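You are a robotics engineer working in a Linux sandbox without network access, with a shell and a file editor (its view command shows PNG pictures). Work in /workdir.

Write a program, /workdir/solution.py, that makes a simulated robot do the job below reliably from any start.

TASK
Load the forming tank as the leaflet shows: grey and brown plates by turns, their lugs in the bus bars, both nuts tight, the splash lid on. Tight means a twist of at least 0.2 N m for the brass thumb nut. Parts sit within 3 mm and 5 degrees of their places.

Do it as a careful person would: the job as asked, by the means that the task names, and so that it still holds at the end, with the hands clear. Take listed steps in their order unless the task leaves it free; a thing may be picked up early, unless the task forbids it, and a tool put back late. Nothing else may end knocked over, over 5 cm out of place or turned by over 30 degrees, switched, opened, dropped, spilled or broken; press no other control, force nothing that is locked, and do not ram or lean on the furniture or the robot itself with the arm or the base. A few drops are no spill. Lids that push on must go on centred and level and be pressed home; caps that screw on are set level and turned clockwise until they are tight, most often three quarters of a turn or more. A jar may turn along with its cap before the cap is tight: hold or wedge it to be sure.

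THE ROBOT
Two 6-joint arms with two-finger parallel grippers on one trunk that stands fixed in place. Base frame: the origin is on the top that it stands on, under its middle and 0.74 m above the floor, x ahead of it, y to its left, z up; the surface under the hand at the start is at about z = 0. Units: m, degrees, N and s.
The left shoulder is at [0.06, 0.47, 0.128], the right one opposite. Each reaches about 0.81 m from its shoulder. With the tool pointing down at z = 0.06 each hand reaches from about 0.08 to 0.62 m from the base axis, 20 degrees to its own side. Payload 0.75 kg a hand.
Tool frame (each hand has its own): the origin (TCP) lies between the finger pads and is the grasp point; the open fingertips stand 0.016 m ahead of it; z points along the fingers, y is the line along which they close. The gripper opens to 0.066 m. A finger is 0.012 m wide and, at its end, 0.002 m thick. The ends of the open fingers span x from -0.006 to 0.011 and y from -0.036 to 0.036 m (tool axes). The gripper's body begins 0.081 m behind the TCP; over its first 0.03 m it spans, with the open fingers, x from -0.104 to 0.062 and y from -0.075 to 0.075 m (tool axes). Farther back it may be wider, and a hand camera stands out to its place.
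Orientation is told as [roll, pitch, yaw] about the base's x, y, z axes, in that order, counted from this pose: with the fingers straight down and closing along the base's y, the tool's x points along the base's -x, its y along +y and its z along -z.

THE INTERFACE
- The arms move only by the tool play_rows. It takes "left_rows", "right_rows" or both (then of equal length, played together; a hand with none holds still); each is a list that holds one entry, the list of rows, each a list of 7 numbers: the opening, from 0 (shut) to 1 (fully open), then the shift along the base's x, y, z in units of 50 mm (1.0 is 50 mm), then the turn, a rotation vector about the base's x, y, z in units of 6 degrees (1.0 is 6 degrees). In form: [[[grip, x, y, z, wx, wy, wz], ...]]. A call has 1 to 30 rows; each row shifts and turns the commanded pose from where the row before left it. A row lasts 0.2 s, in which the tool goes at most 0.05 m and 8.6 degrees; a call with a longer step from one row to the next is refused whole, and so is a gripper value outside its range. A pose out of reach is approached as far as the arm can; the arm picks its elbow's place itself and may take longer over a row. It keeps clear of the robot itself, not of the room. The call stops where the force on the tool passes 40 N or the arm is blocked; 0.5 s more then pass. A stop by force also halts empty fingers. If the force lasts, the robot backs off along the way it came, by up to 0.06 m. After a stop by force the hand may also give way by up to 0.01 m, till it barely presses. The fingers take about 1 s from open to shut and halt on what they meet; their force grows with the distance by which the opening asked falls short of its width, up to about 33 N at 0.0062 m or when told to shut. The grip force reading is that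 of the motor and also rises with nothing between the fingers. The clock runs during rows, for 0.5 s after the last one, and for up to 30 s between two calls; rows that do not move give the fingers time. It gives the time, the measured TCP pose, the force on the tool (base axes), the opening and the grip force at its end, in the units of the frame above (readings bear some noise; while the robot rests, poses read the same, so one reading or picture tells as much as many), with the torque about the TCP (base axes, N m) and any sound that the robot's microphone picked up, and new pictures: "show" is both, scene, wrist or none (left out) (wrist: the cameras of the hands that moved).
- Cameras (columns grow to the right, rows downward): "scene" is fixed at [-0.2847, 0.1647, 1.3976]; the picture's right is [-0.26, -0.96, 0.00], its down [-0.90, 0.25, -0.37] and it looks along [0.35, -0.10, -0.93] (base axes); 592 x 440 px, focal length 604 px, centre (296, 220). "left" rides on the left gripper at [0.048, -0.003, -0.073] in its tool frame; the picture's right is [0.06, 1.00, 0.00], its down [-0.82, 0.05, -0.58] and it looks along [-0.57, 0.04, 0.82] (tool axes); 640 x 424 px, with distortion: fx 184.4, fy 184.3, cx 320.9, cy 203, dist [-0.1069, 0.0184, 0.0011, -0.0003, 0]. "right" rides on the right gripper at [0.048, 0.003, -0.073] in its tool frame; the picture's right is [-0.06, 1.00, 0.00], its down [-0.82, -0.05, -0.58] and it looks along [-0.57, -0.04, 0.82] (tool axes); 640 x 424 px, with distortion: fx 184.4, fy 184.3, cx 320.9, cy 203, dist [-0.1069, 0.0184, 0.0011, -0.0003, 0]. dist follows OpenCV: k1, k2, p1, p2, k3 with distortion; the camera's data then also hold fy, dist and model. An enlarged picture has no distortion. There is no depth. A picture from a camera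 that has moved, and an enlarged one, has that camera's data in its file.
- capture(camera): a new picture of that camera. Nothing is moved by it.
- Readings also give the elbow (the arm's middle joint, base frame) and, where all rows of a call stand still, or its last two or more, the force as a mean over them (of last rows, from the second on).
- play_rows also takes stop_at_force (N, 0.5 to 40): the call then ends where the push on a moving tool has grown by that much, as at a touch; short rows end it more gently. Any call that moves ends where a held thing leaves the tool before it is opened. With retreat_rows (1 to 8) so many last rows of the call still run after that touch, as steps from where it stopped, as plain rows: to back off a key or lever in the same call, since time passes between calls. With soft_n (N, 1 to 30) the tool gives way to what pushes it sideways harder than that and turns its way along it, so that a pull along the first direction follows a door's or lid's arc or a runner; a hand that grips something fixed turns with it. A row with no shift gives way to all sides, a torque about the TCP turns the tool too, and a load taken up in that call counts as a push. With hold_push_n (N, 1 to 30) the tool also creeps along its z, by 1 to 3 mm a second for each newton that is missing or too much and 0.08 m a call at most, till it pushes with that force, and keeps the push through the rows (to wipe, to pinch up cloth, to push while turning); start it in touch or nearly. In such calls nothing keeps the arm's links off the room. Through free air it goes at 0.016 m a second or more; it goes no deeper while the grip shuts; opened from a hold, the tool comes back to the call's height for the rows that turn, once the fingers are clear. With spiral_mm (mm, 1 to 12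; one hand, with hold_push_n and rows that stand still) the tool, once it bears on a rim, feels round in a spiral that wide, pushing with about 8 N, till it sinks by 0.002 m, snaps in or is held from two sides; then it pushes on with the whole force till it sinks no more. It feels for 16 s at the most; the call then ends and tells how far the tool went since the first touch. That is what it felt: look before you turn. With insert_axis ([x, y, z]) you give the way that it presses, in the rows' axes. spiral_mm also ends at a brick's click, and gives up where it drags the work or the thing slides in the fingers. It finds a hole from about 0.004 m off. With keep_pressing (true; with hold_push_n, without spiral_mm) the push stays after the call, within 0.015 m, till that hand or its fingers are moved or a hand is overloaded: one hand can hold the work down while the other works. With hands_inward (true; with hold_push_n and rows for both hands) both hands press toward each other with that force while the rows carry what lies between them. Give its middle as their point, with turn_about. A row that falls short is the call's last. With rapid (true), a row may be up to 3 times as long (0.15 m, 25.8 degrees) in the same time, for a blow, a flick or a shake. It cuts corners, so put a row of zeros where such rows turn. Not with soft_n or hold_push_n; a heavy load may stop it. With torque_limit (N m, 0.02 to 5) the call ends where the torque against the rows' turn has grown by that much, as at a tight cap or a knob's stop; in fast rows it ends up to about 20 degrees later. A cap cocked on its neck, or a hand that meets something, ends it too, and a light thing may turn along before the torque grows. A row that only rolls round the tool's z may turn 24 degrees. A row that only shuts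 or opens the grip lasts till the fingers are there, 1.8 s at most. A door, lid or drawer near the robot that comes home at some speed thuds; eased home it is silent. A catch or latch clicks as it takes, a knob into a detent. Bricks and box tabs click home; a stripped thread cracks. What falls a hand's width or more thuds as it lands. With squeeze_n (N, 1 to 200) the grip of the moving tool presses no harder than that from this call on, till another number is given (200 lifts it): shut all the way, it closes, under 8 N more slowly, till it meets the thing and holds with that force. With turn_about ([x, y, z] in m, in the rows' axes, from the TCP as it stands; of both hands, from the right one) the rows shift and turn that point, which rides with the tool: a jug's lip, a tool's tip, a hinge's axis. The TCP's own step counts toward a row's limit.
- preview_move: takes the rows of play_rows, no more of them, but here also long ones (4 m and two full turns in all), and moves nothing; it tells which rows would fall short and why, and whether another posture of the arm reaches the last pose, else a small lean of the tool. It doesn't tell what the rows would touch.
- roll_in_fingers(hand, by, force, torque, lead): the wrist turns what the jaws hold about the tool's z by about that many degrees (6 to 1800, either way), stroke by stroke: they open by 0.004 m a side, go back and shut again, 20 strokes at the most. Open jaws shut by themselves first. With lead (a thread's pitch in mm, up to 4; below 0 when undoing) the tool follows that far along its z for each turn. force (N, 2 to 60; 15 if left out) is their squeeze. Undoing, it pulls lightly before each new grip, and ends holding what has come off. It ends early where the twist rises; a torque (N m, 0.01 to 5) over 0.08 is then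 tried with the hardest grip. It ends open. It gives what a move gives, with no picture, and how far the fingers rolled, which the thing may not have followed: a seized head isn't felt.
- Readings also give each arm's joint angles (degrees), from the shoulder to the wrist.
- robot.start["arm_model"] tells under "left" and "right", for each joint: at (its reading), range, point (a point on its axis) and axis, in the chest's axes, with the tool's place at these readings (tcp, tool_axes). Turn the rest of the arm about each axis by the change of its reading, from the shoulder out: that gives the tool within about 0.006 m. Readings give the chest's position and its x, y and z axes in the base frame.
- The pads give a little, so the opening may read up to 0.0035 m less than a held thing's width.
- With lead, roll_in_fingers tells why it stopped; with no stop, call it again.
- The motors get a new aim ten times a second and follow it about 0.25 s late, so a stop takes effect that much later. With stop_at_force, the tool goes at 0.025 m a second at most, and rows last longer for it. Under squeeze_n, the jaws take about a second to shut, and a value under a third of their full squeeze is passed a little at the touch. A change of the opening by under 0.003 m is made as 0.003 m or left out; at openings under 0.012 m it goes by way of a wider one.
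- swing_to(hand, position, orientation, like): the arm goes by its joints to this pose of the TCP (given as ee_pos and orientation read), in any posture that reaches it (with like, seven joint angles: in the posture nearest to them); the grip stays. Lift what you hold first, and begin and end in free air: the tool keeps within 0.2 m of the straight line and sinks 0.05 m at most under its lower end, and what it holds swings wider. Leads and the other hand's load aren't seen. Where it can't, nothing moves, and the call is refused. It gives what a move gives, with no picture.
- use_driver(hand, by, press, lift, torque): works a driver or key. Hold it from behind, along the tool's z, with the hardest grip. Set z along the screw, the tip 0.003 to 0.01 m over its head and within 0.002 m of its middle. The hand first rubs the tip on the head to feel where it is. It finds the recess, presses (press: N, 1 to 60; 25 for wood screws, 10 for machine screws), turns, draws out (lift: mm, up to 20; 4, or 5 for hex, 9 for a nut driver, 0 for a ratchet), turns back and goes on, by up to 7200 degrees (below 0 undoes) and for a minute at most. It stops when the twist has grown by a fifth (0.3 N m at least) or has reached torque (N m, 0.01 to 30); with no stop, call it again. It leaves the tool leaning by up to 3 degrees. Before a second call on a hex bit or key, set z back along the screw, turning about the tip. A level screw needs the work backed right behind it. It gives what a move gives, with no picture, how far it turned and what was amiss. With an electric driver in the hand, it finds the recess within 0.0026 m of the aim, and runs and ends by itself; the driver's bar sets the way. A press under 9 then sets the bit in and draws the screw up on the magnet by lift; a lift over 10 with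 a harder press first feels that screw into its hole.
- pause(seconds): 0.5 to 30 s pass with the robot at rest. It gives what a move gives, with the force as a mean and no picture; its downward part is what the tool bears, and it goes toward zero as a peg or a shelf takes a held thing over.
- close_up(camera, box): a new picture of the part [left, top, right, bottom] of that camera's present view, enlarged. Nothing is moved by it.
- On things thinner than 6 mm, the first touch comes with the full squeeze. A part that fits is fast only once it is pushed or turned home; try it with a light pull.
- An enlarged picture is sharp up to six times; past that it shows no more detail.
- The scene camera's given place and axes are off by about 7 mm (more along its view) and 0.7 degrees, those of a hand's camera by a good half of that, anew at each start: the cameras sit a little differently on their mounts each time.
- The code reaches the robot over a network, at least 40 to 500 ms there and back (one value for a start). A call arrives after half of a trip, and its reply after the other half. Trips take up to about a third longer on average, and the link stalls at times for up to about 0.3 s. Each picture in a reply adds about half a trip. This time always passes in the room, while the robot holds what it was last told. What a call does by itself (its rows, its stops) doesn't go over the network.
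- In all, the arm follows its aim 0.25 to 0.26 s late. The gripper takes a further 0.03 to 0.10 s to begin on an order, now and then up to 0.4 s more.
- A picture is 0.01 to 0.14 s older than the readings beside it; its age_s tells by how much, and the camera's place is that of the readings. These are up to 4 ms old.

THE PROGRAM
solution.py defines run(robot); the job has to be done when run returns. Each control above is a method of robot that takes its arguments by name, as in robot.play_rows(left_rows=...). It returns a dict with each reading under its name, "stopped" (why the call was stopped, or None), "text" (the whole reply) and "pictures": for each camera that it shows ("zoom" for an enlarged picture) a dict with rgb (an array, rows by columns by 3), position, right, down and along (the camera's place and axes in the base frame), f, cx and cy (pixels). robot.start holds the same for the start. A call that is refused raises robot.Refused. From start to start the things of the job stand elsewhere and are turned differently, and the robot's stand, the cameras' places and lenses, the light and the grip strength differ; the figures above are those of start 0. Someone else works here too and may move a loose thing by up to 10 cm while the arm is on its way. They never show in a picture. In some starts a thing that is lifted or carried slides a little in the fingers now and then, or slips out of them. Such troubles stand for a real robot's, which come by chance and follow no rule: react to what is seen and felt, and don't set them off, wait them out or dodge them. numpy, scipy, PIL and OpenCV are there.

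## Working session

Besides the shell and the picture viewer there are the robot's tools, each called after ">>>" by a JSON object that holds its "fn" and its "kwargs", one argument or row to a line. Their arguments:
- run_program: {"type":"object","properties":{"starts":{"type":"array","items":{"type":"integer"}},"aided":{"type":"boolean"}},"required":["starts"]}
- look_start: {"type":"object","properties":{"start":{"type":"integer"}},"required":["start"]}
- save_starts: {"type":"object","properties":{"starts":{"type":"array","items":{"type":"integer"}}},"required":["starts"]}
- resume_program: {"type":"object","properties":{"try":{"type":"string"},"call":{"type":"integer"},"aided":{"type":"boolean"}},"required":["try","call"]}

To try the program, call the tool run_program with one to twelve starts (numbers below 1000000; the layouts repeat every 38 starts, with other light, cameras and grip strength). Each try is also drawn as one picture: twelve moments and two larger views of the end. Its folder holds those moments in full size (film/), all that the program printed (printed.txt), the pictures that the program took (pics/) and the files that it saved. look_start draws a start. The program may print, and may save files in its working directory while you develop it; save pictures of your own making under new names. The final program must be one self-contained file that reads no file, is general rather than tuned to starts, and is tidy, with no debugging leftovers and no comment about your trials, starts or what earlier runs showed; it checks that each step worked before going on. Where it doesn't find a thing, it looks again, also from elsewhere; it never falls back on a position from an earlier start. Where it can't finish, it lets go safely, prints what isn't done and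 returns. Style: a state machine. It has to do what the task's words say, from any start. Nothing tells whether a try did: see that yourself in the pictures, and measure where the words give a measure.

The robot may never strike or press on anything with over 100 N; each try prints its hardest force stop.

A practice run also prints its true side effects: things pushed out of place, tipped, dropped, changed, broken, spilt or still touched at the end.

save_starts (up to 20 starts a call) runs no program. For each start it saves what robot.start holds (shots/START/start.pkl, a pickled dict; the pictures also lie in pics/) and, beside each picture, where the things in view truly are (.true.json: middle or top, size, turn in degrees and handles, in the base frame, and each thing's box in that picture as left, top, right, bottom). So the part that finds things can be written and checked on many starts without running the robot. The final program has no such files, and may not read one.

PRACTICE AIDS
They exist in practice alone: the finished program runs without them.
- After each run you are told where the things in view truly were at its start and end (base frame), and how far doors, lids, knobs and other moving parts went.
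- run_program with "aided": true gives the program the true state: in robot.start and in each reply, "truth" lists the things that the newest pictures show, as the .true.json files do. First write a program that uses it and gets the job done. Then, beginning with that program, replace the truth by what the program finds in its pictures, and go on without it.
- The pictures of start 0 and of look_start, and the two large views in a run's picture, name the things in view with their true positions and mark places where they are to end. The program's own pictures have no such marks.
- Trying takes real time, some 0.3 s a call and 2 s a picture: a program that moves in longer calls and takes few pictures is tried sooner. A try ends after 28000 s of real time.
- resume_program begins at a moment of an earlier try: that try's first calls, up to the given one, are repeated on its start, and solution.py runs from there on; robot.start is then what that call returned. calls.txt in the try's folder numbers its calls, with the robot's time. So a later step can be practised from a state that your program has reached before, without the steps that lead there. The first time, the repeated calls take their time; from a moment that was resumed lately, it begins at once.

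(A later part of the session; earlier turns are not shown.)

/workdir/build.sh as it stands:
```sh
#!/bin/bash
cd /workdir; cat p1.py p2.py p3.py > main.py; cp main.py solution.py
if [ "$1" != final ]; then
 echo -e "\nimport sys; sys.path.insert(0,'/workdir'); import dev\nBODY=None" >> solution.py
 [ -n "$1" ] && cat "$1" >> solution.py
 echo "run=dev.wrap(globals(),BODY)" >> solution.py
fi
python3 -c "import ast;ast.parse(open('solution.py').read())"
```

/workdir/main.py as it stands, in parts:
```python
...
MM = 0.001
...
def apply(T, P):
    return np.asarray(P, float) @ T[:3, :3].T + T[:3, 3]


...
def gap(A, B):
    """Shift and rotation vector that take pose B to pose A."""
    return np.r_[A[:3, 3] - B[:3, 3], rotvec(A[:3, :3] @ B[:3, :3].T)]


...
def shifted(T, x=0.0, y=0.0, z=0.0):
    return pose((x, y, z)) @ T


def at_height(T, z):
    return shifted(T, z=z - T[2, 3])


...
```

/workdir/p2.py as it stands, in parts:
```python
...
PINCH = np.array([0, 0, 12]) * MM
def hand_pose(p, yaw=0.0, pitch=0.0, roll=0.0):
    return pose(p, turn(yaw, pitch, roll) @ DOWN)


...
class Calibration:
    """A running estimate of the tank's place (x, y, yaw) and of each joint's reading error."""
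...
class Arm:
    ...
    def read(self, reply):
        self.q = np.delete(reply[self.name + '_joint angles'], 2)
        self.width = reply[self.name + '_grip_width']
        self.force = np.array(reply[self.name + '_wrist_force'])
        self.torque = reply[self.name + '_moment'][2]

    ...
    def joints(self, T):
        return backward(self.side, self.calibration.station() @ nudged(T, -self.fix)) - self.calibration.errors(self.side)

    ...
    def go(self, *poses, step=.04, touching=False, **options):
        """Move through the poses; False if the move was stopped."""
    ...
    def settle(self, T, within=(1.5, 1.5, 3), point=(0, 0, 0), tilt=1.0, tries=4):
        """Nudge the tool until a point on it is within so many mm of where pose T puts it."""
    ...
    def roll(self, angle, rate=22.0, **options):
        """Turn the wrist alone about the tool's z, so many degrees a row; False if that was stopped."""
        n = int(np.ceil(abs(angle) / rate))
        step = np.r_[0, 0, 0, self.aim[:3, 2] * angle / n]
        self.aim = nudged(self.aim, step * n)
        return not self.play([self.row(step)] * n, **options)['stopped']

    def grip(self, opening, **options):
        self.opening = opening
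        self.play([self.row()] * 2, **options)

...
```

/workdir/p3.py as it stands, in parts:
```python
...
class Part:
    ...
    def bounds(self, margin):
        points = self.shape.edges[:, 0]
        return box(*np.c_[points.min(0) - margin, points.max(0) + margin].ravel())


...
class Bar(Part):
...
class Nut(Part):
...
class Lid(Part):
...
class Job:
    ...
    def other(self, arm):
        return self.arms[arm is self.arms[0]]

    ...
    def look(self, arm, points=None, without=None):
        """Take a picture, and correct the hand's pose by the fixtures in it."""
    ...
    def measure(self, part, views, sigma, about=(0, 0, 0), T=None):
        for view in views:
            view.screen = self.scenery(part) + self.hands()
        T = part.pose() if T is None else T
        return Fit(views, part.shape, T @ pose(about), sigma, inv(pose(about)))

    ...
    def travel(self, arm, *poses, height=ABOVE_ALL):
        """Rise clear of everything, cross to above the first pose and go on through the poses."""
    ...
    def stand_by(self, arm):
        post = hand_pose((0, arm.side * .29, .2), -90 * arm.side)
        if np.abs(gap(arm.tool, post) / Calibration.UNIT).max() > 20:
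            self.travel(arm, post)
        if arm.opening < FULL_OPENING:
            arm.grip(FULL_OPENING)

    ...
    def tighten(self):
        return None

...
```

```bash
cd /workdir && cat p3.py
```

```text
# ---------------------------------------------------------------- the parts and their places

class Trouble(Exception):
    """A step did not work."""


class Place:
    """Where a part goes: its pose there, and the heights at which it has to pass a narrow opening."""

    def __init__(self, name, colour, T, mouths):
        self.name, self.colour, self.T, self.mouths = name, colour, T, mouths
        self.part = None
        self.done = False


def leaflet_places():
    """In the leaflet's order. Slots count from the left; grey lugs go to the blue side, brown ones to the red."""
    places = [Place(f'{colour} plate in slot {slot}', colour, pose((0, (5 - slot) * SLOT_PITCH, TANK_FLOOR), turn(yaw)),
                    [TANK_RIM])
              for colour, yaw, slots in (('grey', 0, (9, 7, 5, 3, 1)), ('brown', 180, (2, 4, 6, 8))) for slot in slots]
    sides = ('blue', 1), ('red', -1)
    places += [Place(f'{colour} bar', colour, pose((s * POST_X, 0, PEDESTAL_TOP), turn(90)), [STUD_TOP])
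               for colour, s in sides]
    places += [Place(f'nut on the {colour} bar', 'brass', pose((s * POST_X, s * POST_Y, BAR_TOP)), [STUD_TOP])
               for colour, s in sides]
    return places + [Place('splash lid', 'green', pose((0, 0, LID_SEAT), turn(90)), [NUT_TOP, BLOCK_TOP])]


class Part:
    """A part has the pose T while it rests (None if that is not known), and in_hand while an arm holds it.

    Each kind is pinched across its own y axis. It gives, in mm: its thickness there, the fingers' opening to
    take it and to let it go, and how closely it has to be lined up along the tank's x and y.
    """
    turns = (0, 180)

    def __init__(self, colour, shape, T=None):
        self.colour, self.shape, self.T = colour, shape, T
        self.name = f'{colour} {type(self).__name__.lower()}'
        self.holder = self.in_hand = None
        self.loose = T is None

    def pose(self):
        return self.holder.tool @ self.in_hand if self.holder else self.T

    def bounds(self, margin):
        points = self.shape.edges[:, 0]
        return box(*np.c_[points.min(0) - margin, points.max(0) + margin].ravel())


class Plate(Part):
    thickness, taking, leaving, within = 3, 14, 8, (1, 1.6)
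    play, turns = (2, 1, 2.5, 1.2, 2.5, 1), (0,)

    def grips(self, arm, goal):
        """(cost, the hand's yaw and tilt, the pinch's offset from the goal in mm) for each way to hold it."""
        return [(.3 * tilt + .1 * ahead + (height - 68), 0, tilt, (ahead + 3, 0, height))
                for tilt in (0, 10, 20, 28, 36) for ahead in (0, 8, 16) for height in (68, 73)]


class Bar(Part):
    thickness, taking, leaving, within = 16, 40, 28, (.8, .8)
    play, length, width, top = (3, 1, 2.5, .3, 2, .7), 206, 16, 16

    def grips(self, arm, goal):
        return [(.2 * tilt + .3 * aside, -90 * arm.side, tilt, (0, arm.side * aside, 8 + tilt / 12))
                for tilt in (0, 10, 20, 28) for aside in (0, 20, 40)]


class Nut(Part):
    thickness, taking, leaving, within = 25, 44, 36, (.8, .8)
    play, length, width, top = (2, 1, 2, .5, 1.5, .1), 26, 26, 13
    turns = range(0, 360, 30)

    def grips(self, arm, goal):
        return [(.5 * tilt + .05 * abs(swing), swing - 60 * arm.side, tilt, (0, 0, 9.5))
                for tilt in (0, 15, 25, 33, 40) for swing in (0, -30, 30)]


class Lid(Part):
    thickness, taking, leaving, within = 12, 32, 20, (1, .8)
    play, length, width, top = (3, 1, 2.5, .7, 2, .7), 162, 33, 4

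    def grips(self, arm, goal):
        return [(.2 * tilt + .5 * (height - 26), -90 * arm.side, tilt, (0, 0, height))
                for tilt in (0, 10, 20, 28) for height in (26, 31, 35)]


class Move:
    """An arm takes a part to a place; grasp is the tool's pose in the part's frame, turned by `spin` at first."""

    def __init__(self, cost, arm, part, place, grasp, spin):
        self.cost, self.arm, self.part, self.place, self.grasp, self.spin = cost, arm, part, place, grasp, spin


# ---------------------------------------------------------------- the job

class Job:
    def __init__(self, robot):
        self.robot = robot
        self.calibration = Calibration()
        self.arms = [Arm(robot, name, self.calibration) for name in ('left', 'right')]
        self.parts = [Bar('blue', BAR), Bar('red', BAR), Lid('green', LID),
                      Nut('brass', NUT), Nut('brass', NUT)]
        self.places = leaflet_places()
        self.move = None

    # ------------------------------------------------------------ seeing

    def other(self, arm):
        return self.arms[arm is self.arms[0]]

    def scenery(self, without=None, loose=True):
        resting = [p for p in self.parts
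                   if p.T is not None and not p.holder and p is not without and (loose or not p.loose)]
        return sum((p.shape.at(p.T) for p in resting), FIXTURES)

    def hands(self):
        return sum((hand_shape(arm.width).at(arm.tool).grown(1 * MM) for arm in self.arms), Shape())

    def look(self, arm, points=None, without=None):
        """Take a picture, and correct the hand's pose by the fixtures in it."""
        view = arm.view(points)
        view.screen = sum((p.shape.at(p.pose()).grown(1.5 * MM) for p in self.parts if p.holder), self.hands())
        pivot = pose(arm.tool[:3, 3])
        doubt = self.calibration.doubt(arm.side, arm.q) + (1, 1, 1.5, .3, .3, .3)
        fit = Fit([view], self.scenery(without, loose=False), pivot, doubt, inv(pivot))
        if fit.score > .4:
            arm.found_at(inv(fit.T) @ arm.tool, fit.spread)
            view.T = arm.tool @ arm.mount
        return view

    def measure(self, part, views, sigma, about=(0, 0, 0), T=None):
        for view in views:
            view.screen = self.scenery(part) + self.hands()
        T = part.pose() if T is None else T
        return Fit(views, part.shape, T @ pose(about), sigma, inv(pose(about)))

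    def spot(self, colour, view, arm):
        """Note where the view shows the loose parts of a colour, and return those that it shows."""
        parts = [p for p in self.parts if p.colour == colour and p.loose and not p.holder]
        fits = []
        for part in parts[:1]:
            for T, length, width, bare in Plan(view, arm.table, part.top * MM).blobs(colour):
                missing = part.length - length / MM
                if bare > .4 and -25 < missing < .55 * part.length and width / MM < part.width + 25:
                    view.screen = FIXTURES + self.hands()
                    fits.append(Fit([view], part.shape, T, (4 + max(missing, 0) / 2, 4, 3, .7, .7, 2.5)))
        seen = []
        for fit in sorted((f for f in fits if f.score > .5), key=lambda f: -f.score)[:len(parts)]:
            part = min((p for p in parts if p not in seen),
                       key=lambda p: .04 if p.T is None else np.linalg.norm(gap(p.T, fit.T)[:2]))
            part.T = fit.T
            seen.append(part)
        return seen

    def watch(self, part, region):
        """Measure with both hands' cameras how a part sits in the fingers."""
        arm = part.holder
        views = [self.look(arm, region), self.look(self.other(arm), region)]
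        fit = self.measure(part, views, part.play, apply(inv(part.in_hand), PINCH), arm.tool @ pinched(part.in_hand))
        if fit.score < .35:
            raise Trouble(f'the {part.name} is not seen in the hand')
        part.in_hand = inv(arm.tool) @ fit.T

    # ------------------------------------------------------------ planning

    def obstacles(self, without):
        return self.scenery(without) + ROBOT.at(inv(self.calibration.station()))

    def headroom(self, part, T, grasp, opening):
        """How far above its pose T the part must stay for the hand to keep clear of the things around."""
        around, hand = self.obstacles(part), hand_shape(opening * MM, camera=True)
        for lift in np.arange(0, 40, 2) * MM:
            if hand.at(shifted(T @ grasp, z=lift)).distance(around) > 1.5 * MM:
                break
        return lift

    def way_in(self, part, place, arm):
        """The part's poses from the clear air down to the place's first opening."""
        near = at_height(place.T, place.mouths[0] + 10 * MM)
        if not isinstance(part, Plate):
            return [at_height(near, ABOVE_ALL), near]
        over = at_height(near, LUG_TOP + 10 * MM)
        gate = shifted(over, y=arm.side * 66 * MM - over[1, 3], z=ABOVE_ALL - over[2, 3])
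        return [over, near] if in_tank(part.pose()) else [gate, over, near]

    def plan(self, part, place, arms=None):
        """The best Move that takes the part from where it rests to the place, or None."""
        moves = []
        for arm in arms or self.arms:
            for cost, yaw, tilt, offset in part.grips(arm, place.T):
                hand = hand_pose((0, 0, 0), yaw, -tilt)
                grasp = inv(place.T) @ shifted(hand, *(place.T[:3, 3] + np.array(offset) * MM - apply(hand, PINCH)))
                way = [T @ grasp for T in self.way_in(part, place, arm)]
                if not arm.reaches(place.T @ grasp, *way):
                    continue
                strain = max(0, 50 - arm.joints(way[-1])[2]) * .3
                for spin in part.turns:
                    T = part.T @ pose(R=turn(spin))
                    if arm.reaches(T @ grasp, shifted(T @ grasp, z=.05)):
                        roll = max(0, abs(arm.joints(T @ grasp)[5]) - 60) * .02
                        moves.append(Move(cost + strain + roll, arm, part, place, grasp, spin))
        best = None
        for move in sorted(moves, key=lambda m: m.cost):
            if best and move.cost >= best.cost:
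                break
            T = part.T @ pose(R=turn(move.spin))
            move.cost += 3 * self.headroom(part, T, move.grasp, self.opening_for(part)) / MM
            move.cost += self.headroom(part, place.T, move.grasp, part.leaving) / MM * (.4 if isinstance(part, Plate) else 3)
            if move.cost < (best.cost if best else 40):
                best = move
        return best

    @staticmethod
    def opening_for(part):
        return part.leaving + 2 if in_tank(part.T) else part.taking

    def plan_relay(self, part, place):
        """A Move to a free slot from which the other arm can take the plate on."""
        options, start = [], part.T
        for via in self.places:
            if via.colour == place.colour and via is not place and via.part is None:
                first = self.plan(part, via)
                part.T = via.T
                second = first and self.plan(part, place, [self.other(first.arm)])
                part.T = start
                if second:
                    options.append((first.cost + second.cost, first))
        return min(options, key=lambda o: o[0])[1] if options else None

    # ------------------------------------------------------------ moving

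    def travel(self, arm, *poses, height=ABOVE_ALL):
        """Rise clear of everything, cross to above the first pose and go on through the poses."""
        points = np.vstack([[(0, 0, 20 * MM)]] + [apply(p.in_hand, p.bounds(0)) for p in self.parts if p.holder is arm])
        rise, cross = [shifted(T, z=max(0, height - apply(T, points)[:, 2].min())) for T in (arm.tool, poses[0])]
        way = [rise, cross, *poses]
        way = [T for T, before in zip(way, [arm.tool] + way) if np.abs(gap(T, before) / Calibration.UNIT).max() > 3]
        if way and not arm.go(*way):
            raise Trouble(f'the {arm.name} arm was stopped on its way')

    def stand_by(self, arm):
        post = hand_pose((0, arm.side * .29, .2), -90 * arm.side)
        if np.abs(gap(arm.tool, post) / Calibration.UNIT).max() > 20:
            self.travel(arm, post)
        if arm.opening < FULL_OPENING:
            arm.grip(FULL_OPENING)

    def line_up(self, part, goal):
        """Bring the held part to a pose by sight."""
        arm, within = part.holder, np.array([*part.within, 3])
        region = apply(goal, part.bounds(25 * MM))
        for _ in range(7):
            self.watch(part, region)
            miss = gap(part.pose(), goal) / Calibration.UNIT
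            print('miss', miss.round(1))
            if (abs(miss[:3]) < within).all() and abs(miss[3:]).max() < part.askew:
                return
            arm.settle(goal @ inv(part.in_hand), within * .7, part.in_hand[:3, 3], part.askew * .7)
            print('settled', (gap(part.pose(), goal) / Calibration.UNIT).round(1))
        raise Trouble(f'the {part.name} cannot be lined up')

    def lower(self, part, goal, z):
        """Lower the held part to a height, and tell whether it got there."""
        moved = part.holder.go(at_height(goal, z) @ inv(part.in_hand), step=.007, touching=True)
        print('lower', z, (gap(part.pose(), at_height(goal, z)) / Calibration.UNIT).round(1), part.holder.force)
        return moved and part.pose()[2, 3] < z + 7 * MM

    # ------------------------------------------------------------ states: each returns the next one

    def find_tank(self):
        for arm in self.arms:
            arm.go(at_height(arm.tool, .3), hand_pose((.29, arm.side * .15, .3)))
        for arm in self.arms:
            view = arm.view()
            arm.table = table_tint(view.rgb)
            fingers = Fit([view], finger_edges(arm.width), arm.tool, (3.5, 3.5, 3.5, .3, .3, .3))
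            arm.mount = inv(fingers.T) @ view.T
            view.T = arm.tool @ arm.mount
            view.screen = self.hands()
            strength, tank = Plan(view, arm.table, PEDESTAL_TOP).tank()
            top = pose((0, 0, PEDESTAL_TOP))
            fit = Fit([view], FIXTURES, tank @ top, (5, 5, 10, 3, 3, 2), inv(top), search=3000)
            if fit.score < .35:
                raise Trouble('the tank is not found')
            arm.found_at(inv(fit.T) @ arm.tool, fit.spread)
        return self.find_parts

    def find_parts(self):
        for arm, (colour, (rack, slots)) in zip(self.arms, RACKS.items()):
            self.stand_by(arm)
            plates = [Plate(colour, PLATE_BODY, rack @ pose((0, (k - (slots - 1) / 2) * RACK_PITCH, RACK_FLOOR)))
                      for k in range(slots)]
            self.parts += plates
            view = self.look(arm)
            for loose in TINTS:
                self.spot(loose, view, arm)
            view = self.look(arm, apply(rack, box(-50, 50, -90, 90, 0, 115) * MM))
            for plate in plates:
                plate.T = self.measure(plate, [view], (.7, 1, .5, 2, .5, .7)).T
            for plate in plates:
                ways = [plate.T, plate.T @ pose(R=turn(180))]
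                view.screen = self.scenery() + self.hands()
                scores = [Fit([view], LUG, T, (.3, .3, .3, .3, .2, .2), search=0).score for T in ways]
                print(colour, np.round(scores, 2))
                plate.T, plate.shape = ways[int(np.argmax(scores))], PLATE
        return self.choose

    def choose(self):
        place = next((p for p in self.places if not p.done), None)
        if place is None:
            return self.finish
        if place.part:
            if isinstance(place.part, Nut):
                return self.tighten
            place.done = True
            return self.choose
        taken = [p.part for p in self.places if p.done]
        parts = [p for p in self.parts if p.colour == place.colour and p not in taken and p.T is not None]
        if not parts:
            return self.search
        moves = [m for m in (self.plan(p, place) for p in parts) if m]
        moves = moves or [m for m in (self.plan_relay(p, place) for p in parts[:2]) if m]
        if not moves:
            raise Trouble(f'no grip leads to the {place.name}')
        self.move = m = min(moves, key=lambda m: m.cost)
        print('MOVE', m.arm.name, m.part.name, '->', m.place.name, round(m.cost, 1), angles((m.place.T @ m.grasp)[:3, :3] @ DOWN).round(), m.spin)
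        return self.fetch

    def search(self):
        colour = next(p for p in self.places if not p.done).colour
        for x, y, yaw in ((0, .29, -90), (0, .42, -90), (-.15, .25, -120), (.06, .33, -20)):
            for arm in self.arms[::1 if colour == 'blue' else -1]:
                self.travel(arm, hand_pose((x, arm.side * y, .22), arm.side * yaw))
                if self.spot(colour, self.look(arm), arm):
                    return self.choose
        raise Trouble(f'no {colour} part is found')

    def fetch(self):
        arm, part, grasp = self.move.arm, self.move.part, self.move.grasp
        self.stand_by(self.other(arm))
        expected = part.T @ pose(R=turn(self.move.spin))
        arm.opening = max(self.opening_for(part), 40 * part.loose) * MM
        self.travel(arm, shifted(expected @ grasp, z=48 * MM))
        if part.loose:
            if part not in self.spot(part.colour, self.look(arm), arm):
                part.T = None
                return self.choose
            if np.linalg.norm(gap(part.T, expected)[:2]) > 20 * MM:
                return self.choose
        else:
            view = self.look(arm, apply(part.T, part.bounds(0) + box(-10, 10, -70, 70, 0, 0) * MM))
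            part.T = self.measure(part, [view], (.7, 1, .5, 1.5, .5, .7)).T
        period = 360 / len(part.turns) if not isinstance(part, Nut) else 1
        yaw = angles(expected[:3, :3])[0]
        yaw += wrap(angles(part.T[:3, :3])[0] - yaw, period)
        pinch = apply(grasp, PINCH)
        part.T = part.T @ pose(R=turn(yaw - angles(part.T[:3, :3])[0]))
        pick = pose(apply(part.T, pinch), turn(yaw)) @ pose(-pinch) @ grasp
        arm.opening = self.opening_for(part) * MM
        arm.settle(shifted(pick, z=22 * MM), (2, 2, 6), PINCH, 2)
        arm.go(shifted(pick, z=2 * MM), step=.012)
        arm.settle(pick, (1.5, 1.5, 1.8), PINCH, 1.5)
        arm.grip(0)
        print('grip', arm.width, (gap(arm.tool, pick) / Calibration.UNIT).round(1))
        part.in_hand, part.holder = pinched(inv(arm.tool) @ part.T), arm
        for place in self.places:
            if place.part is part:
                place.part = None
        return self.carry

    def carry(self):
        arm, part, place = self.move.arm, self.move.part, self.move.place
        way = [T @ inv(part.in_hand) for T in self.way_in(part, place, arm)]
        if isinstance(part, Plate):
            height = LUG_TOP + 10 * MM if in_tank(part.T) else ABOVE_ALL
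            arm.go(at_height(part.pose(), height if in_tank(part.T) else 50 * MM) @ inv(part.in_hand), step=.015, touching=True)
            self.travel(arm, *way, height=height)
        elif isinstance(part, Bar) and part.loose:
            free = np.array([-.04, arm.side * .2, arm.tool[2, 3]])
            start = pose(.6 * arm.tool[:3, 3] + .4 * free, arm.tool[:3, :3])
            free[2] = way[0][2, 3]
            self.travel(arm, at_height(start, free[2]), pose(free, way[0][:3, :3]), *way)
        else:
            self.travel(arm, *way)
        print('carried', arm.width)
        return self.insert

    def insert(self):
        arm, part, place = self.move.arm, self.move.part, self.move.place
        for mouth in place.mouths:
            for attempt in range(5):
                self.line_up(part, at_height(place.T, mouth + 5 * MM))
                if self.lower(part, place.T, mouth - 10 * MM):
                    break
                arm.go(at_height(place.T, mouth + 6 * MM) @ inv(part.in_hand), step=.01)
            else:
                raise Trouble(f'the {part.name} does not go in')
        end = place.T[2, 3] + self.headroom(part, place.T, inv(part.in_hand), part.leaving)
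        if not isinstance(part, Nut):
            self.lower(part, place.T, end - 1 * MM)
        self.watch(part, apply(part.pose(), part.bounds(25 * MM)))
        print('before release', (gap(part.pose(), place.T) / Calibration.UNIT).round(1), end)
        return self.release

    def release(self):
        arm, part, place = self.move.arm, self.move.part, self.move.place
        arm.grip(part.leaving * MM)
        part.holder, part.T, part.loose = None, place.T, False
        arm.go(shifted(arm.tool, z=40 * MM), step=.015, touching=True)
        arm.opening = FULL_OPENING
        self.travel(arm, shifted(arm.tool, z=10 * MM))
        view = self.look(arm, apply(part.T, part.bounds(25 * MM)), without=part)
        fit = self.measure(part, [view], (1, 1, 4, 1, 1.5, 1))
        print('CHECK', round(fit.score, 2), (gap(fit.T, place.T) / Calibration.UNIT).round(1))
        place.part = part
        return self.choose

    def tighten(self):
        return None

    def finish(self):
        for arm in self.arms:
            self.stand_by(arm)

    def run(self, state=None):
        state = state or self.find_tank
        while state:
            state = state()


Plate.askew, Bar.askew, Nut.askew, Lid.askew = 1.2, .6, 1.5, 1


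def in_tank(T):
    return abs(T[0, 3]) < .05 and abs(T[1, 3]) < .11


def pinched(in_hand):
    """A part's pose in the hand once the fingers have drawn it flat into their middle."""
    normal = in_hand[:3, 1] * np.sign(in_hand[1, 1])
    T = pose(PINCH) @ twist(np.r_[0, 0, 0, np.degrees(np.cross(normal, (0, 1, 0)))]) @ pose(-PINCH) @ in_hand
    return shifted(T, y=-T[1, 3])


def run(robot):
    Job(robot).run()
```

```bash
cd /workdir && cat dev.py b2.py b3.py rpl.py pl.py mont.py ml.py
```

```text
"""dev wrapper: logs calls, draws fits, replays"""
import pickle,os,sys,time,traceback,numpy as np,cv2,builtins
np.set_printoptions(precision=2,suppress=True,linewidth=200)
def draw(view,items):
    im=((view.rgb/255.)**.75*255).astype('uint8').copy()
    for (T,P,D),col in items:
        uv,n=view.trace(T,P,D)
        for p in uv[np.isfinite(uv).all(1)&(abs(uv)<5000).all(1)]: cv2.circle(im,tuple(np.round(p*16).astype(int)),9,col,-1,cv2.LINE_AA,4)
    return im
class Rec:
    def __init__(s,r,log=None):
        s.r=r;s.n=0;s.replay=log;s.t0=time.time();s.busy=0
        if log is None: s.start=r.start;s.Refused=r.Refused;s.f=open('log.pkl','wb');pickle.dump(s.pack(dict(r.start)),s.f)
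        else: s.f=open(log,'rb');s.start=s.unpack(pickle.load(s.f));s.Refused=type('Refused',(Exception,),{})
        s.last=s.start;s.truth=s.start.get('truth')
    def pack(s,r):
        r=dict(r);r['pictures']={k:{**v,'rgb':cv2.imencode('.png',v['rgb'],[cv2.IMWRITE_PNG_COMPRESSION,1])[1]} for k,v in (r.get('pictures') or {}).items()};return r
    def unpack(s,r):
        for v in r['pictures'].values(): v['rgb']=cv2.imdecode(v['rgb'],1)
        return r
    def __getattr__(s,name):
        if name.startswith('_'): raise AttributeError(name)
        def call(**k):
            s.n+=1;t=time.time()
            if s.replay:
                nm,_,r,_=pickle.load(s.f);r=s.unpack(r)
                if nm!=name: raise SystemExit(f'replay diverged at {s.n}: {nm} vs {name}')
            else:
                r=getattr(s.r,name)(**k);pickle.dump((name,k,s.pack(r),s.extra() if 'extra' in s.__dict__ else None),s.f);s.f.flush()
            s.busy+=time.time()-t
            if r.get('truth'): s.truth=r['truth']
            if r.get('t') is not None: s.last=r
            if r.get('stopped'): print('  STOPPED',name,r['stopped'])
            if 'sound' in r.get('text','') or name not in('play_rows','capture','close_up'): print('  TEXT',name,[l for l in r['text'].split('\n') if not l.startswith(('left_','right_','chest','t:','truth'))])
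            return r
        return call
def wrap(G,body=None,out='.'):
    def run(robot,log=None):
        R=Rec(robot,log);os.makedirs(out+'/fits',exist_ok=True);Fit=G['Fit'];init=Fit.__init__;U=np.array([1e3]*3+[1]*3)
        G['print']=lambda *a,**k:builtins.print('[%d %.0fs]'%(R.n,R.last['t']),*a,flush=True)
        fl=open(out+'/fits.txt','w')
        vi=G['View'].__init__
        def vinit(s,p): vi(s,p);s.n=R.n;s.items=[]
        G['View'].__init__=vinit
        def finit(s,views,shape,A,sigma,*a,**k):
            t=time.time();init(s,views,shape,A,sigma,*a,**k);who=sys._getframe(1).f_code.co_name+'<'+sys._getframe(2).f_code.co_name
            builtins.print(R.n,who,[v.n for v in views],np.round(s.scores,2),[len(o[1]) for o in s.outlines],'x',s.x*U,'sig',np.array(sigma,float),'left',s.spread,'%.1fs'%(time.time()-t),file=fl,flush=True)
            for v,P,D in s.outlines:
                v.items.append(((s.T,P,D,v.T),[(255,0,255),(0,255,0),(255,255,0),(0,255,255)][min(len(v.items),1+len(v.items)%3) if len(v.items) else 0]))
                T0=v.T;its=[((T0@G['inv'](Tv)@T,P,D),c) for (T,P,D,Tv),c in v.items]
                cv2.imwrite(out+'/fits/%04d.jpg'%v.n,draw(v,its)[...,::-1],[cv2.IMWRITE_JPEG_QUALITY,92])
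        Fit.__init__=finit
        if G.get('CK'):
            import cloud;job=cloud.load(G,G['CK']);job.robot=R
            for a in job.arms: a.robot=R
        else: job=G['Job'](R)
        G['JOB']=job
        R.extra=lambda:{a.name:(a.aim.copy(),a.lead.copy(),None,a.q.copy(),a.tool,sys._getframe(3).f_code.co_name,sys._getframe(4).f_code.co_name) for a in job.arms}
        def save(name):
            for a in job.arms: a.robot=None
            job.robot=None
            import cloud;cloud.dump(job,G,out+'/ck/%04d_%s.pkl'%(R.n,name))
            job.robot=R
            for a in job.arms: a.robot=R
        os.makedirs(out+'/ck',exist_ok=True)
        def hook(name):
            f=getattr(G['Job'],name)
            def g(s,*a,**k): save(name);return f(s,*a,**k)
            g.__name__=name;setattr(G['Job'],name,g)
        for n in ('choose','tighten','insert','recover'):
            if hasattr(G['Job'],n): hook(n)
        try:
            (body or G['Job'].run)(job)
        except Exception: traceback.print_exc(file=sys.stdout)
        builtins.print('real %.0f s, in calls %.0f s, cpu %.0f s, calls %d, cal'%(time.time()-R.t0,R.busy,time.process_time(),R.n),job.calibration.x)
    return run
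if __name__=='__main__':
    d=sys.argv[1];G={'__name__':'sol'};exec(compile(open('main.py').read(),'main.py','exec'),G)
    os.makedirs('rp',exist_ok=True);wrap(G,None,'rp')(None,f'runs/{d}/log.pkl')
def BODY(job):
    import pickle
    job.find_tank();job.find_parts()
    for p in job.parts: print(p.name,None if p.T is None else (job.calibration.station()@p.T)[:3,3].round(3))
    L,R=job.arms;out=[]
    if job.calibration.x[0]<230:
      job.travel(R,hand_pose((0,-.2,.17),90,-15))
      for yaw,op in ((0,.066),(0,.03),(-90,.03),(90,.03)):
        L.opening=op;job.travel(L,hand_pose((0,.08,.16),yaw));L.grip(op)
        job.look(L);v=job.look(R);v=R.view(apply(L.tool,box(-110,90,-80,80,-150,20)*MM));out.append((v.n,v.T,L.tool,L.width))
      pickle.dump(out,open('views.pkl','wb'))
      job.stand_by(R);job.stand_by(L)
    for p in job.places[:9]: p.done=True
    job.places[11],job.places[12]=job.places[12],job.places[11]
    job.run(job.choose)
CK='/workdir/runs/012_start0/ck/0087_tighten.pkl'
def BODY(job):
    place=next(p for p in job.places if not p.done);nut=place.part;arm=job.arms[1];place.T[2,3]=.119
    def see():
        v=job.look(arm,apply(nut.T,nut.bounds(.025)),without=nut);w=job.look(job.other(arm),apply(nut.T,nut.bounds(.025)),without=nut)
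        f=job.measure(nut,[v,w],(.5,.5,4,1,1,.1));nut.T=f.T;print('nut',np.round(f.scores,2),(gap(f.T,place.T)/Calibration.UNIT).round(1))
    def tell(w): print(w,'q6',arm.q[5],'lag',round(backward(arm.side,arm.aim)[5]-arm.q[5],1),'tq',arm.torque,'w',arm.width,'F',arm.force,'at',((arm.tool[:3,3]-place.T[:3,3])*1e3).round(1),[t['yaw'] for t in job.robot.truth if 'nut' in t['name'] and t['centre'][2]>.1])
    see()
    T=hand_pose(place.T[:3,3],60);q=arm.joints(T);yaw=60+q[5]*1+140
    grip=lambda:hand_pose(np.r_[place.T[:2,3],nut.T[2,3]+.0215],yaw)
    print(arm.joints(grip()))
    arm.opening=.036
    job.travel(arm,shifted(grip(),z=.02))
    arm.settle(grip(),(.8,.8,1.5),PINCH,.7,6)
    see()
    for k in range(11):
        arm.grip(0,squeeze_n=10);tell('shut')
        ok=arm.roll(280,torque_limit=.1);tell('turned')
        arm.grip(.036,squeeze_n=200)
        if not ok: break
        arm.roll(-280);tell('back')
        nut.T=shifted(nut.T,z=-.00097)
        if k%3==2: see()
        arm.settle(grip(),(1.5,1.5,2),PINCH,1.5,3)
    see()
    if arm.q[5]>60: arm.roll(-90)
    arm.grip(0);tell('shut')
    for k in range(14):
        ok=arm.roll(3);tell('tight')
        if abs(arm.torque)>.4: break
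    arm.grip(.036);tell('open')
    see()
import sys,dev,os
G={'__name__':'sol'};exec(compile(open('main.py').read(),'main.py','exec'),G)
body=None
if len(sys.argv)>2: exec(open(sys.argv[2]).read(),G);body=G['BODY']
os.makedirs('rp',exist_ok=True);dev.wrap(G,body,'rp')(None,f'runs/{sys.argv[1]}/log.pkl')
import json,glob,pickle,sys,time,main;from main import *
np.set_printoptions(precision=1,suppress=True,linewidth=220)
def truth(s):
    T={}
    for f in glob.glob(f'shots/{s}/pics/*.true.json'):
        for t in json.load(open(f))['things']: T[t['name'],tuple(t['centre'])]=t
    return list(T.values())
def setup(s):
    class R: start=pickle.load(open(f'shots/{s}/start.pkl','rb'))
    job=Job(R);tr=truth(s)
    P=np.array([t['centre'] for t in tr if 'positive' in t['name']]);N=np.array([t['centre'] for t in tr if 'negative' in t['name']])
    y=(P[:,1].mean()+.25) if len(P)==4 else N[:,1].mean()-.26
    job.calibration.x[:2]=(P if len(P) else N)[0,0]*1e3+5,round((y*1e3-30)/50)*50+30
    W=inv(job.calibration.station());nuts=iter(job.parts[3:5])
    for t in tr:
        T=W@pose((*t['centre'][:2],0),turn(t['yaw']))
        if 'bar' in t['name']: job.parts[t['name'][0]=='r'].T=T
        if 'lid' in t['name']: job.parts[2].T=T
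        if 'nut' in t['name']: next(nuts).T=T
    for c,(rack,n) in RACKS.items():
        job.parts+=[Plate(c,PLATE,rack@pose((0,(k-(n-1)/2)*RACK_PITCH,RACK_FLOOR),turn(180*((k+(c=='brown'))%2)))) for k in range(n)]
    return job
if __name__=='__main__':
  main.print=lambda *a:None
  for s in map(int,sys.argv[2:]):
    job=setup(s);out=[];t=time.time()
    if sys.argv[1]=='l':
        for p in job.places[:9]:
            p.done=True;p.part=next(q for q in job.parts if q.colour==p.colour and not in_tank(q.T));p.part.T=p.T
    while 1:
        try: st=job.choose()
        except Trouble as e:
            out.append('!!'+str(e));next(p for p in job.places if not p.done).done=True;continue
        if st==job.finish:break
        if st==job.search: out.append('missing');next(p for p in job.places if not p.done).done=True
        if st==job.tighten: next(p for p in job.places if not p.done).done=True
        if st==job.fetch:
            m=job.move;a=angles((m.place.T@m.grasp)[:3,:3]@DOWN)
            T=m.part.T@pose(R=turn(m.spin))
            out.append('%s>%s t%d c%d h%d/%d e%d'%(m.arm.name[0],m.place.name.split()[-1] if 'slot' in m.place.name else m.place.colour,-a[1],m.cost,1e3*job.headroom(m.part,T,m.grasp,job.opening_for(m.part)),1e3*job.headroom(m.part,m.place.T,m.grasp,m.part.leaving),m.arm.joints(job.way_in(m.part,m.place,m.arm)[-1]@m.grasp)[2]))
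            for p in job.places:
                if p.part is m.part:p.part=None
            m.part.T=m.place.T;m.part.loose=False;m.place.part=m.part
    print(s,job.calibration.x[:2],' | '.join(out),'%.0fs'%(time.time()-t),flush=True)
import sys
from PIL import Image
def mont(files,out,cols=2,scale=1.0):
    ims=[Image.open(f).convert('RGB') if isinstance(f,str) else Image.fromarray(f) for f in files]
    ims=[i.resize((int(i.width*scale),int(i.height*scale)),Image.LANCZOS) for i in ims]
    w=max(i.width for i in ims);h=max(i.height for i in ims)
    rows=(len(ims)+cols-1)//cols
    M=Image.new('RGB',(w*cols,h*rows))
    for k,i in enumerate(ims): M.paste(i,((k%cols)*w,(k//cols)*h))
    M.save(out)
if __name__=='__main__':
    mont(sys.argv[4:],sys.argv[1],int(sys.argv[2]),float(sys.argv[3]))
import sys,pickle;from main import *
np.set_printoptions(precision=2,suppress=True,linewidth=220)
def load(run):
    f=open(f'runs/{run}/log.pkl','rb');L=[pickle.load(f)]
    while 1:
        try:L.append(pickle.load(f))
        except EOFError:return L
if __name__=='__main__':
  L=load(sys.argv[1]);a,b=int(sys.argv[2]),int(sys.argv[3])
  for i,(name,k,r,ex) in enumerate(L[1:],1):
    if a<=i<=b and name=='play_rows':
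        h='left' if 'left_rows' in k else 'right';s=1 if h=='left' else -1;aim,lead,bias,q0,tool,*who=ex[h];q=np.delete(r[h+'_joint angles'],2)
        f=lambda v:' '.join('%6.2f'%x for x in v)
        print('%3d'%i,h[0],'%2d'%len(k[h+'_rows'][0]),'%-9s'%who[1][:9],'q',' '.join('%6.1f'%x for x in q),'|lag',f(backward(s,aim)-q),'|lead',' '.join('%4.1f'%x for x in lead),'|',r[h+'_ee_pos'],[l for l in r['text'].split('\n') if not l.startswith(('left_','right_','chest','t:','truth'))] if len(sys.argv)>4 else '')
```

View /workdir/start0/pics/000_scene.png

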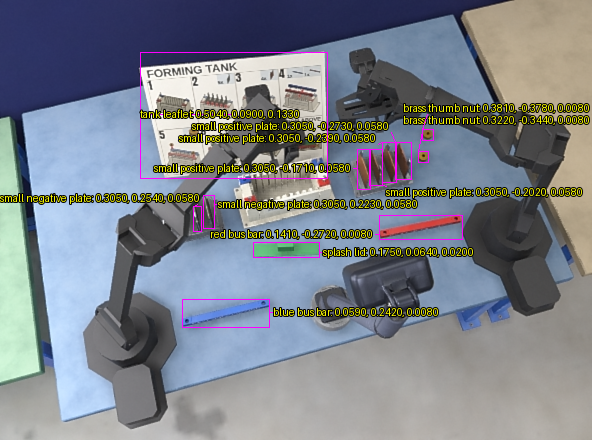

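```bash
cd /workdir && cp p3.py old/p3_ctx3.py && python3 - <<'E'
s=open('p3.py').read()
s=s.replace("""    thickness, taking, leaving, within = 3, 14, 8, (1, 1.6)
""","""    thickness, taking, leaving, within, askew = 3, 14, 8, (1, 1.6), 1.2
""").replace("thickness, taking, leaving, within = 16, 40, 28, (.8, .8)","thickness, taking, leaving, within, askew = 16, 40, 28, (.8, .8), .6").replace("thickness, taking, leaving, within = 25, 44, 36, (.8, .8)","thickness, taking, leaving, within, askew = 25, 44, 36, (.8, .8), 1.5").replace("thickness, taking, leaving, within = 12, 32, 20, (1, .8)","thickness, taking, leaving, within, askew = 12, 32, 20, (1, .8), 1")
s=s.replace("Plate.askew, Bar.askew, Nut.askew, Lid.askew = 1.2, .6, 1.5, 1\n\n\n","")
s=s.replace("""    def tighten(self):
        return None
""","""    def tighten(self):
        \"\"\"Run the nut down its stud in strokes of the wrist, then twist it tight with the full grip.\"\"\"
        place = self.next_place()
        nut, arm = place.part, self.arms[bool(place.T[1, 3] < 0)]
        self.stand_by(self.other(arm))
        yaw = STROKE / 2 - arm.side * arm.joints(hand_pose(place.T[:3, 3]))[0]

        def grasp():
            return hand_pose((*place.T[:2, 3], nut.T[2, 3] + 21.5 * MM), yaw)

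        def height():
            region = apply(nut.T, nut.bounds(25 * MM))
            fit = self.measure(nut, [self.look(a, region, without=nut) for a in self.arms], (.5, .5, 3, 1, 1, .1))
            print('nut', np.round(fit.scores, 2), (gap(fit.T, place.T) / Calibration.UNIT).round(1))
            if fit.score < .35:
                raise Trouble('the nut is not seen on its stud')
            nut.T = at_height(place.T, fit.T[2, 3])
            return nut.T[2, 3] - place.T[2, 3]

        arm.opening = nut.leaving * MM
        self.travel(arm, shifted(grasp(), z=20 * MM))
        height()
        for stroke in range(16):
            arm.settle(grasp(), (1.2, 1.2, 2), PINCH, 1.5)
            arm.grip(0, squeeze_n=10)
            free = arm.roll(STROKE, torque_limit=.1)
            print('stroke', free, arm.width, arm.torque, arm.q[5])
            arm.grip(nut.leaving * MM, squeeze_n=200)
            arm.roll(-STROKE / 2 + arm.side * arm.q[5])
            nut.T = shifted(nut.T, z=-free * THREAD_PITCH * STROKE / 360)
            if (not free or stroke % 3 == 2) and height() < 1.5 * MM and not free:
                break
        else:
            raise Trouble('the nut does not run down')
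        arm.settle(grasp(), (1.2, 1.2, 2), PINCH, 1.5)
        arm.grip(0)
        for _ in range(25):
            arm.roll(3)
            print('twist', arm.width, arm.torque, arm.q[5])
            place.done = abs(arm.torque) >= TIGHT
            if place.done:
                break
        arm.grip(nut.leaving * MM)
        arm.go(shifted(arm.tool, z=30 * MM), step=.015, touching=True)
        if not place.done:
            raise Trouble('the nut does not get tight')
        return self.choose
""")
s=s.replace("""        place = next((p for p in self.places if not p.done), None)
""","""        place = self.next_place()
""").replace("colour = next(p for p in self.places if not p.done).colour","colour = self.next_place().colour")
s=s.replace("""    def obstacles(self, without):""","""    def next_place(self):
        return next((p for p in self.places if not p.done), None)

    def obstacles(self, without):""")
s=s.replace("""class Trouble(Exception):""","""THREAD_PITCH, STROKE, TIGHT = 1.25 * MM, 280, .35


class Trouble(Exception):""")
open('p3.py','w').write(s)
E
./build.sh && echo ok
```

```text
ok
```

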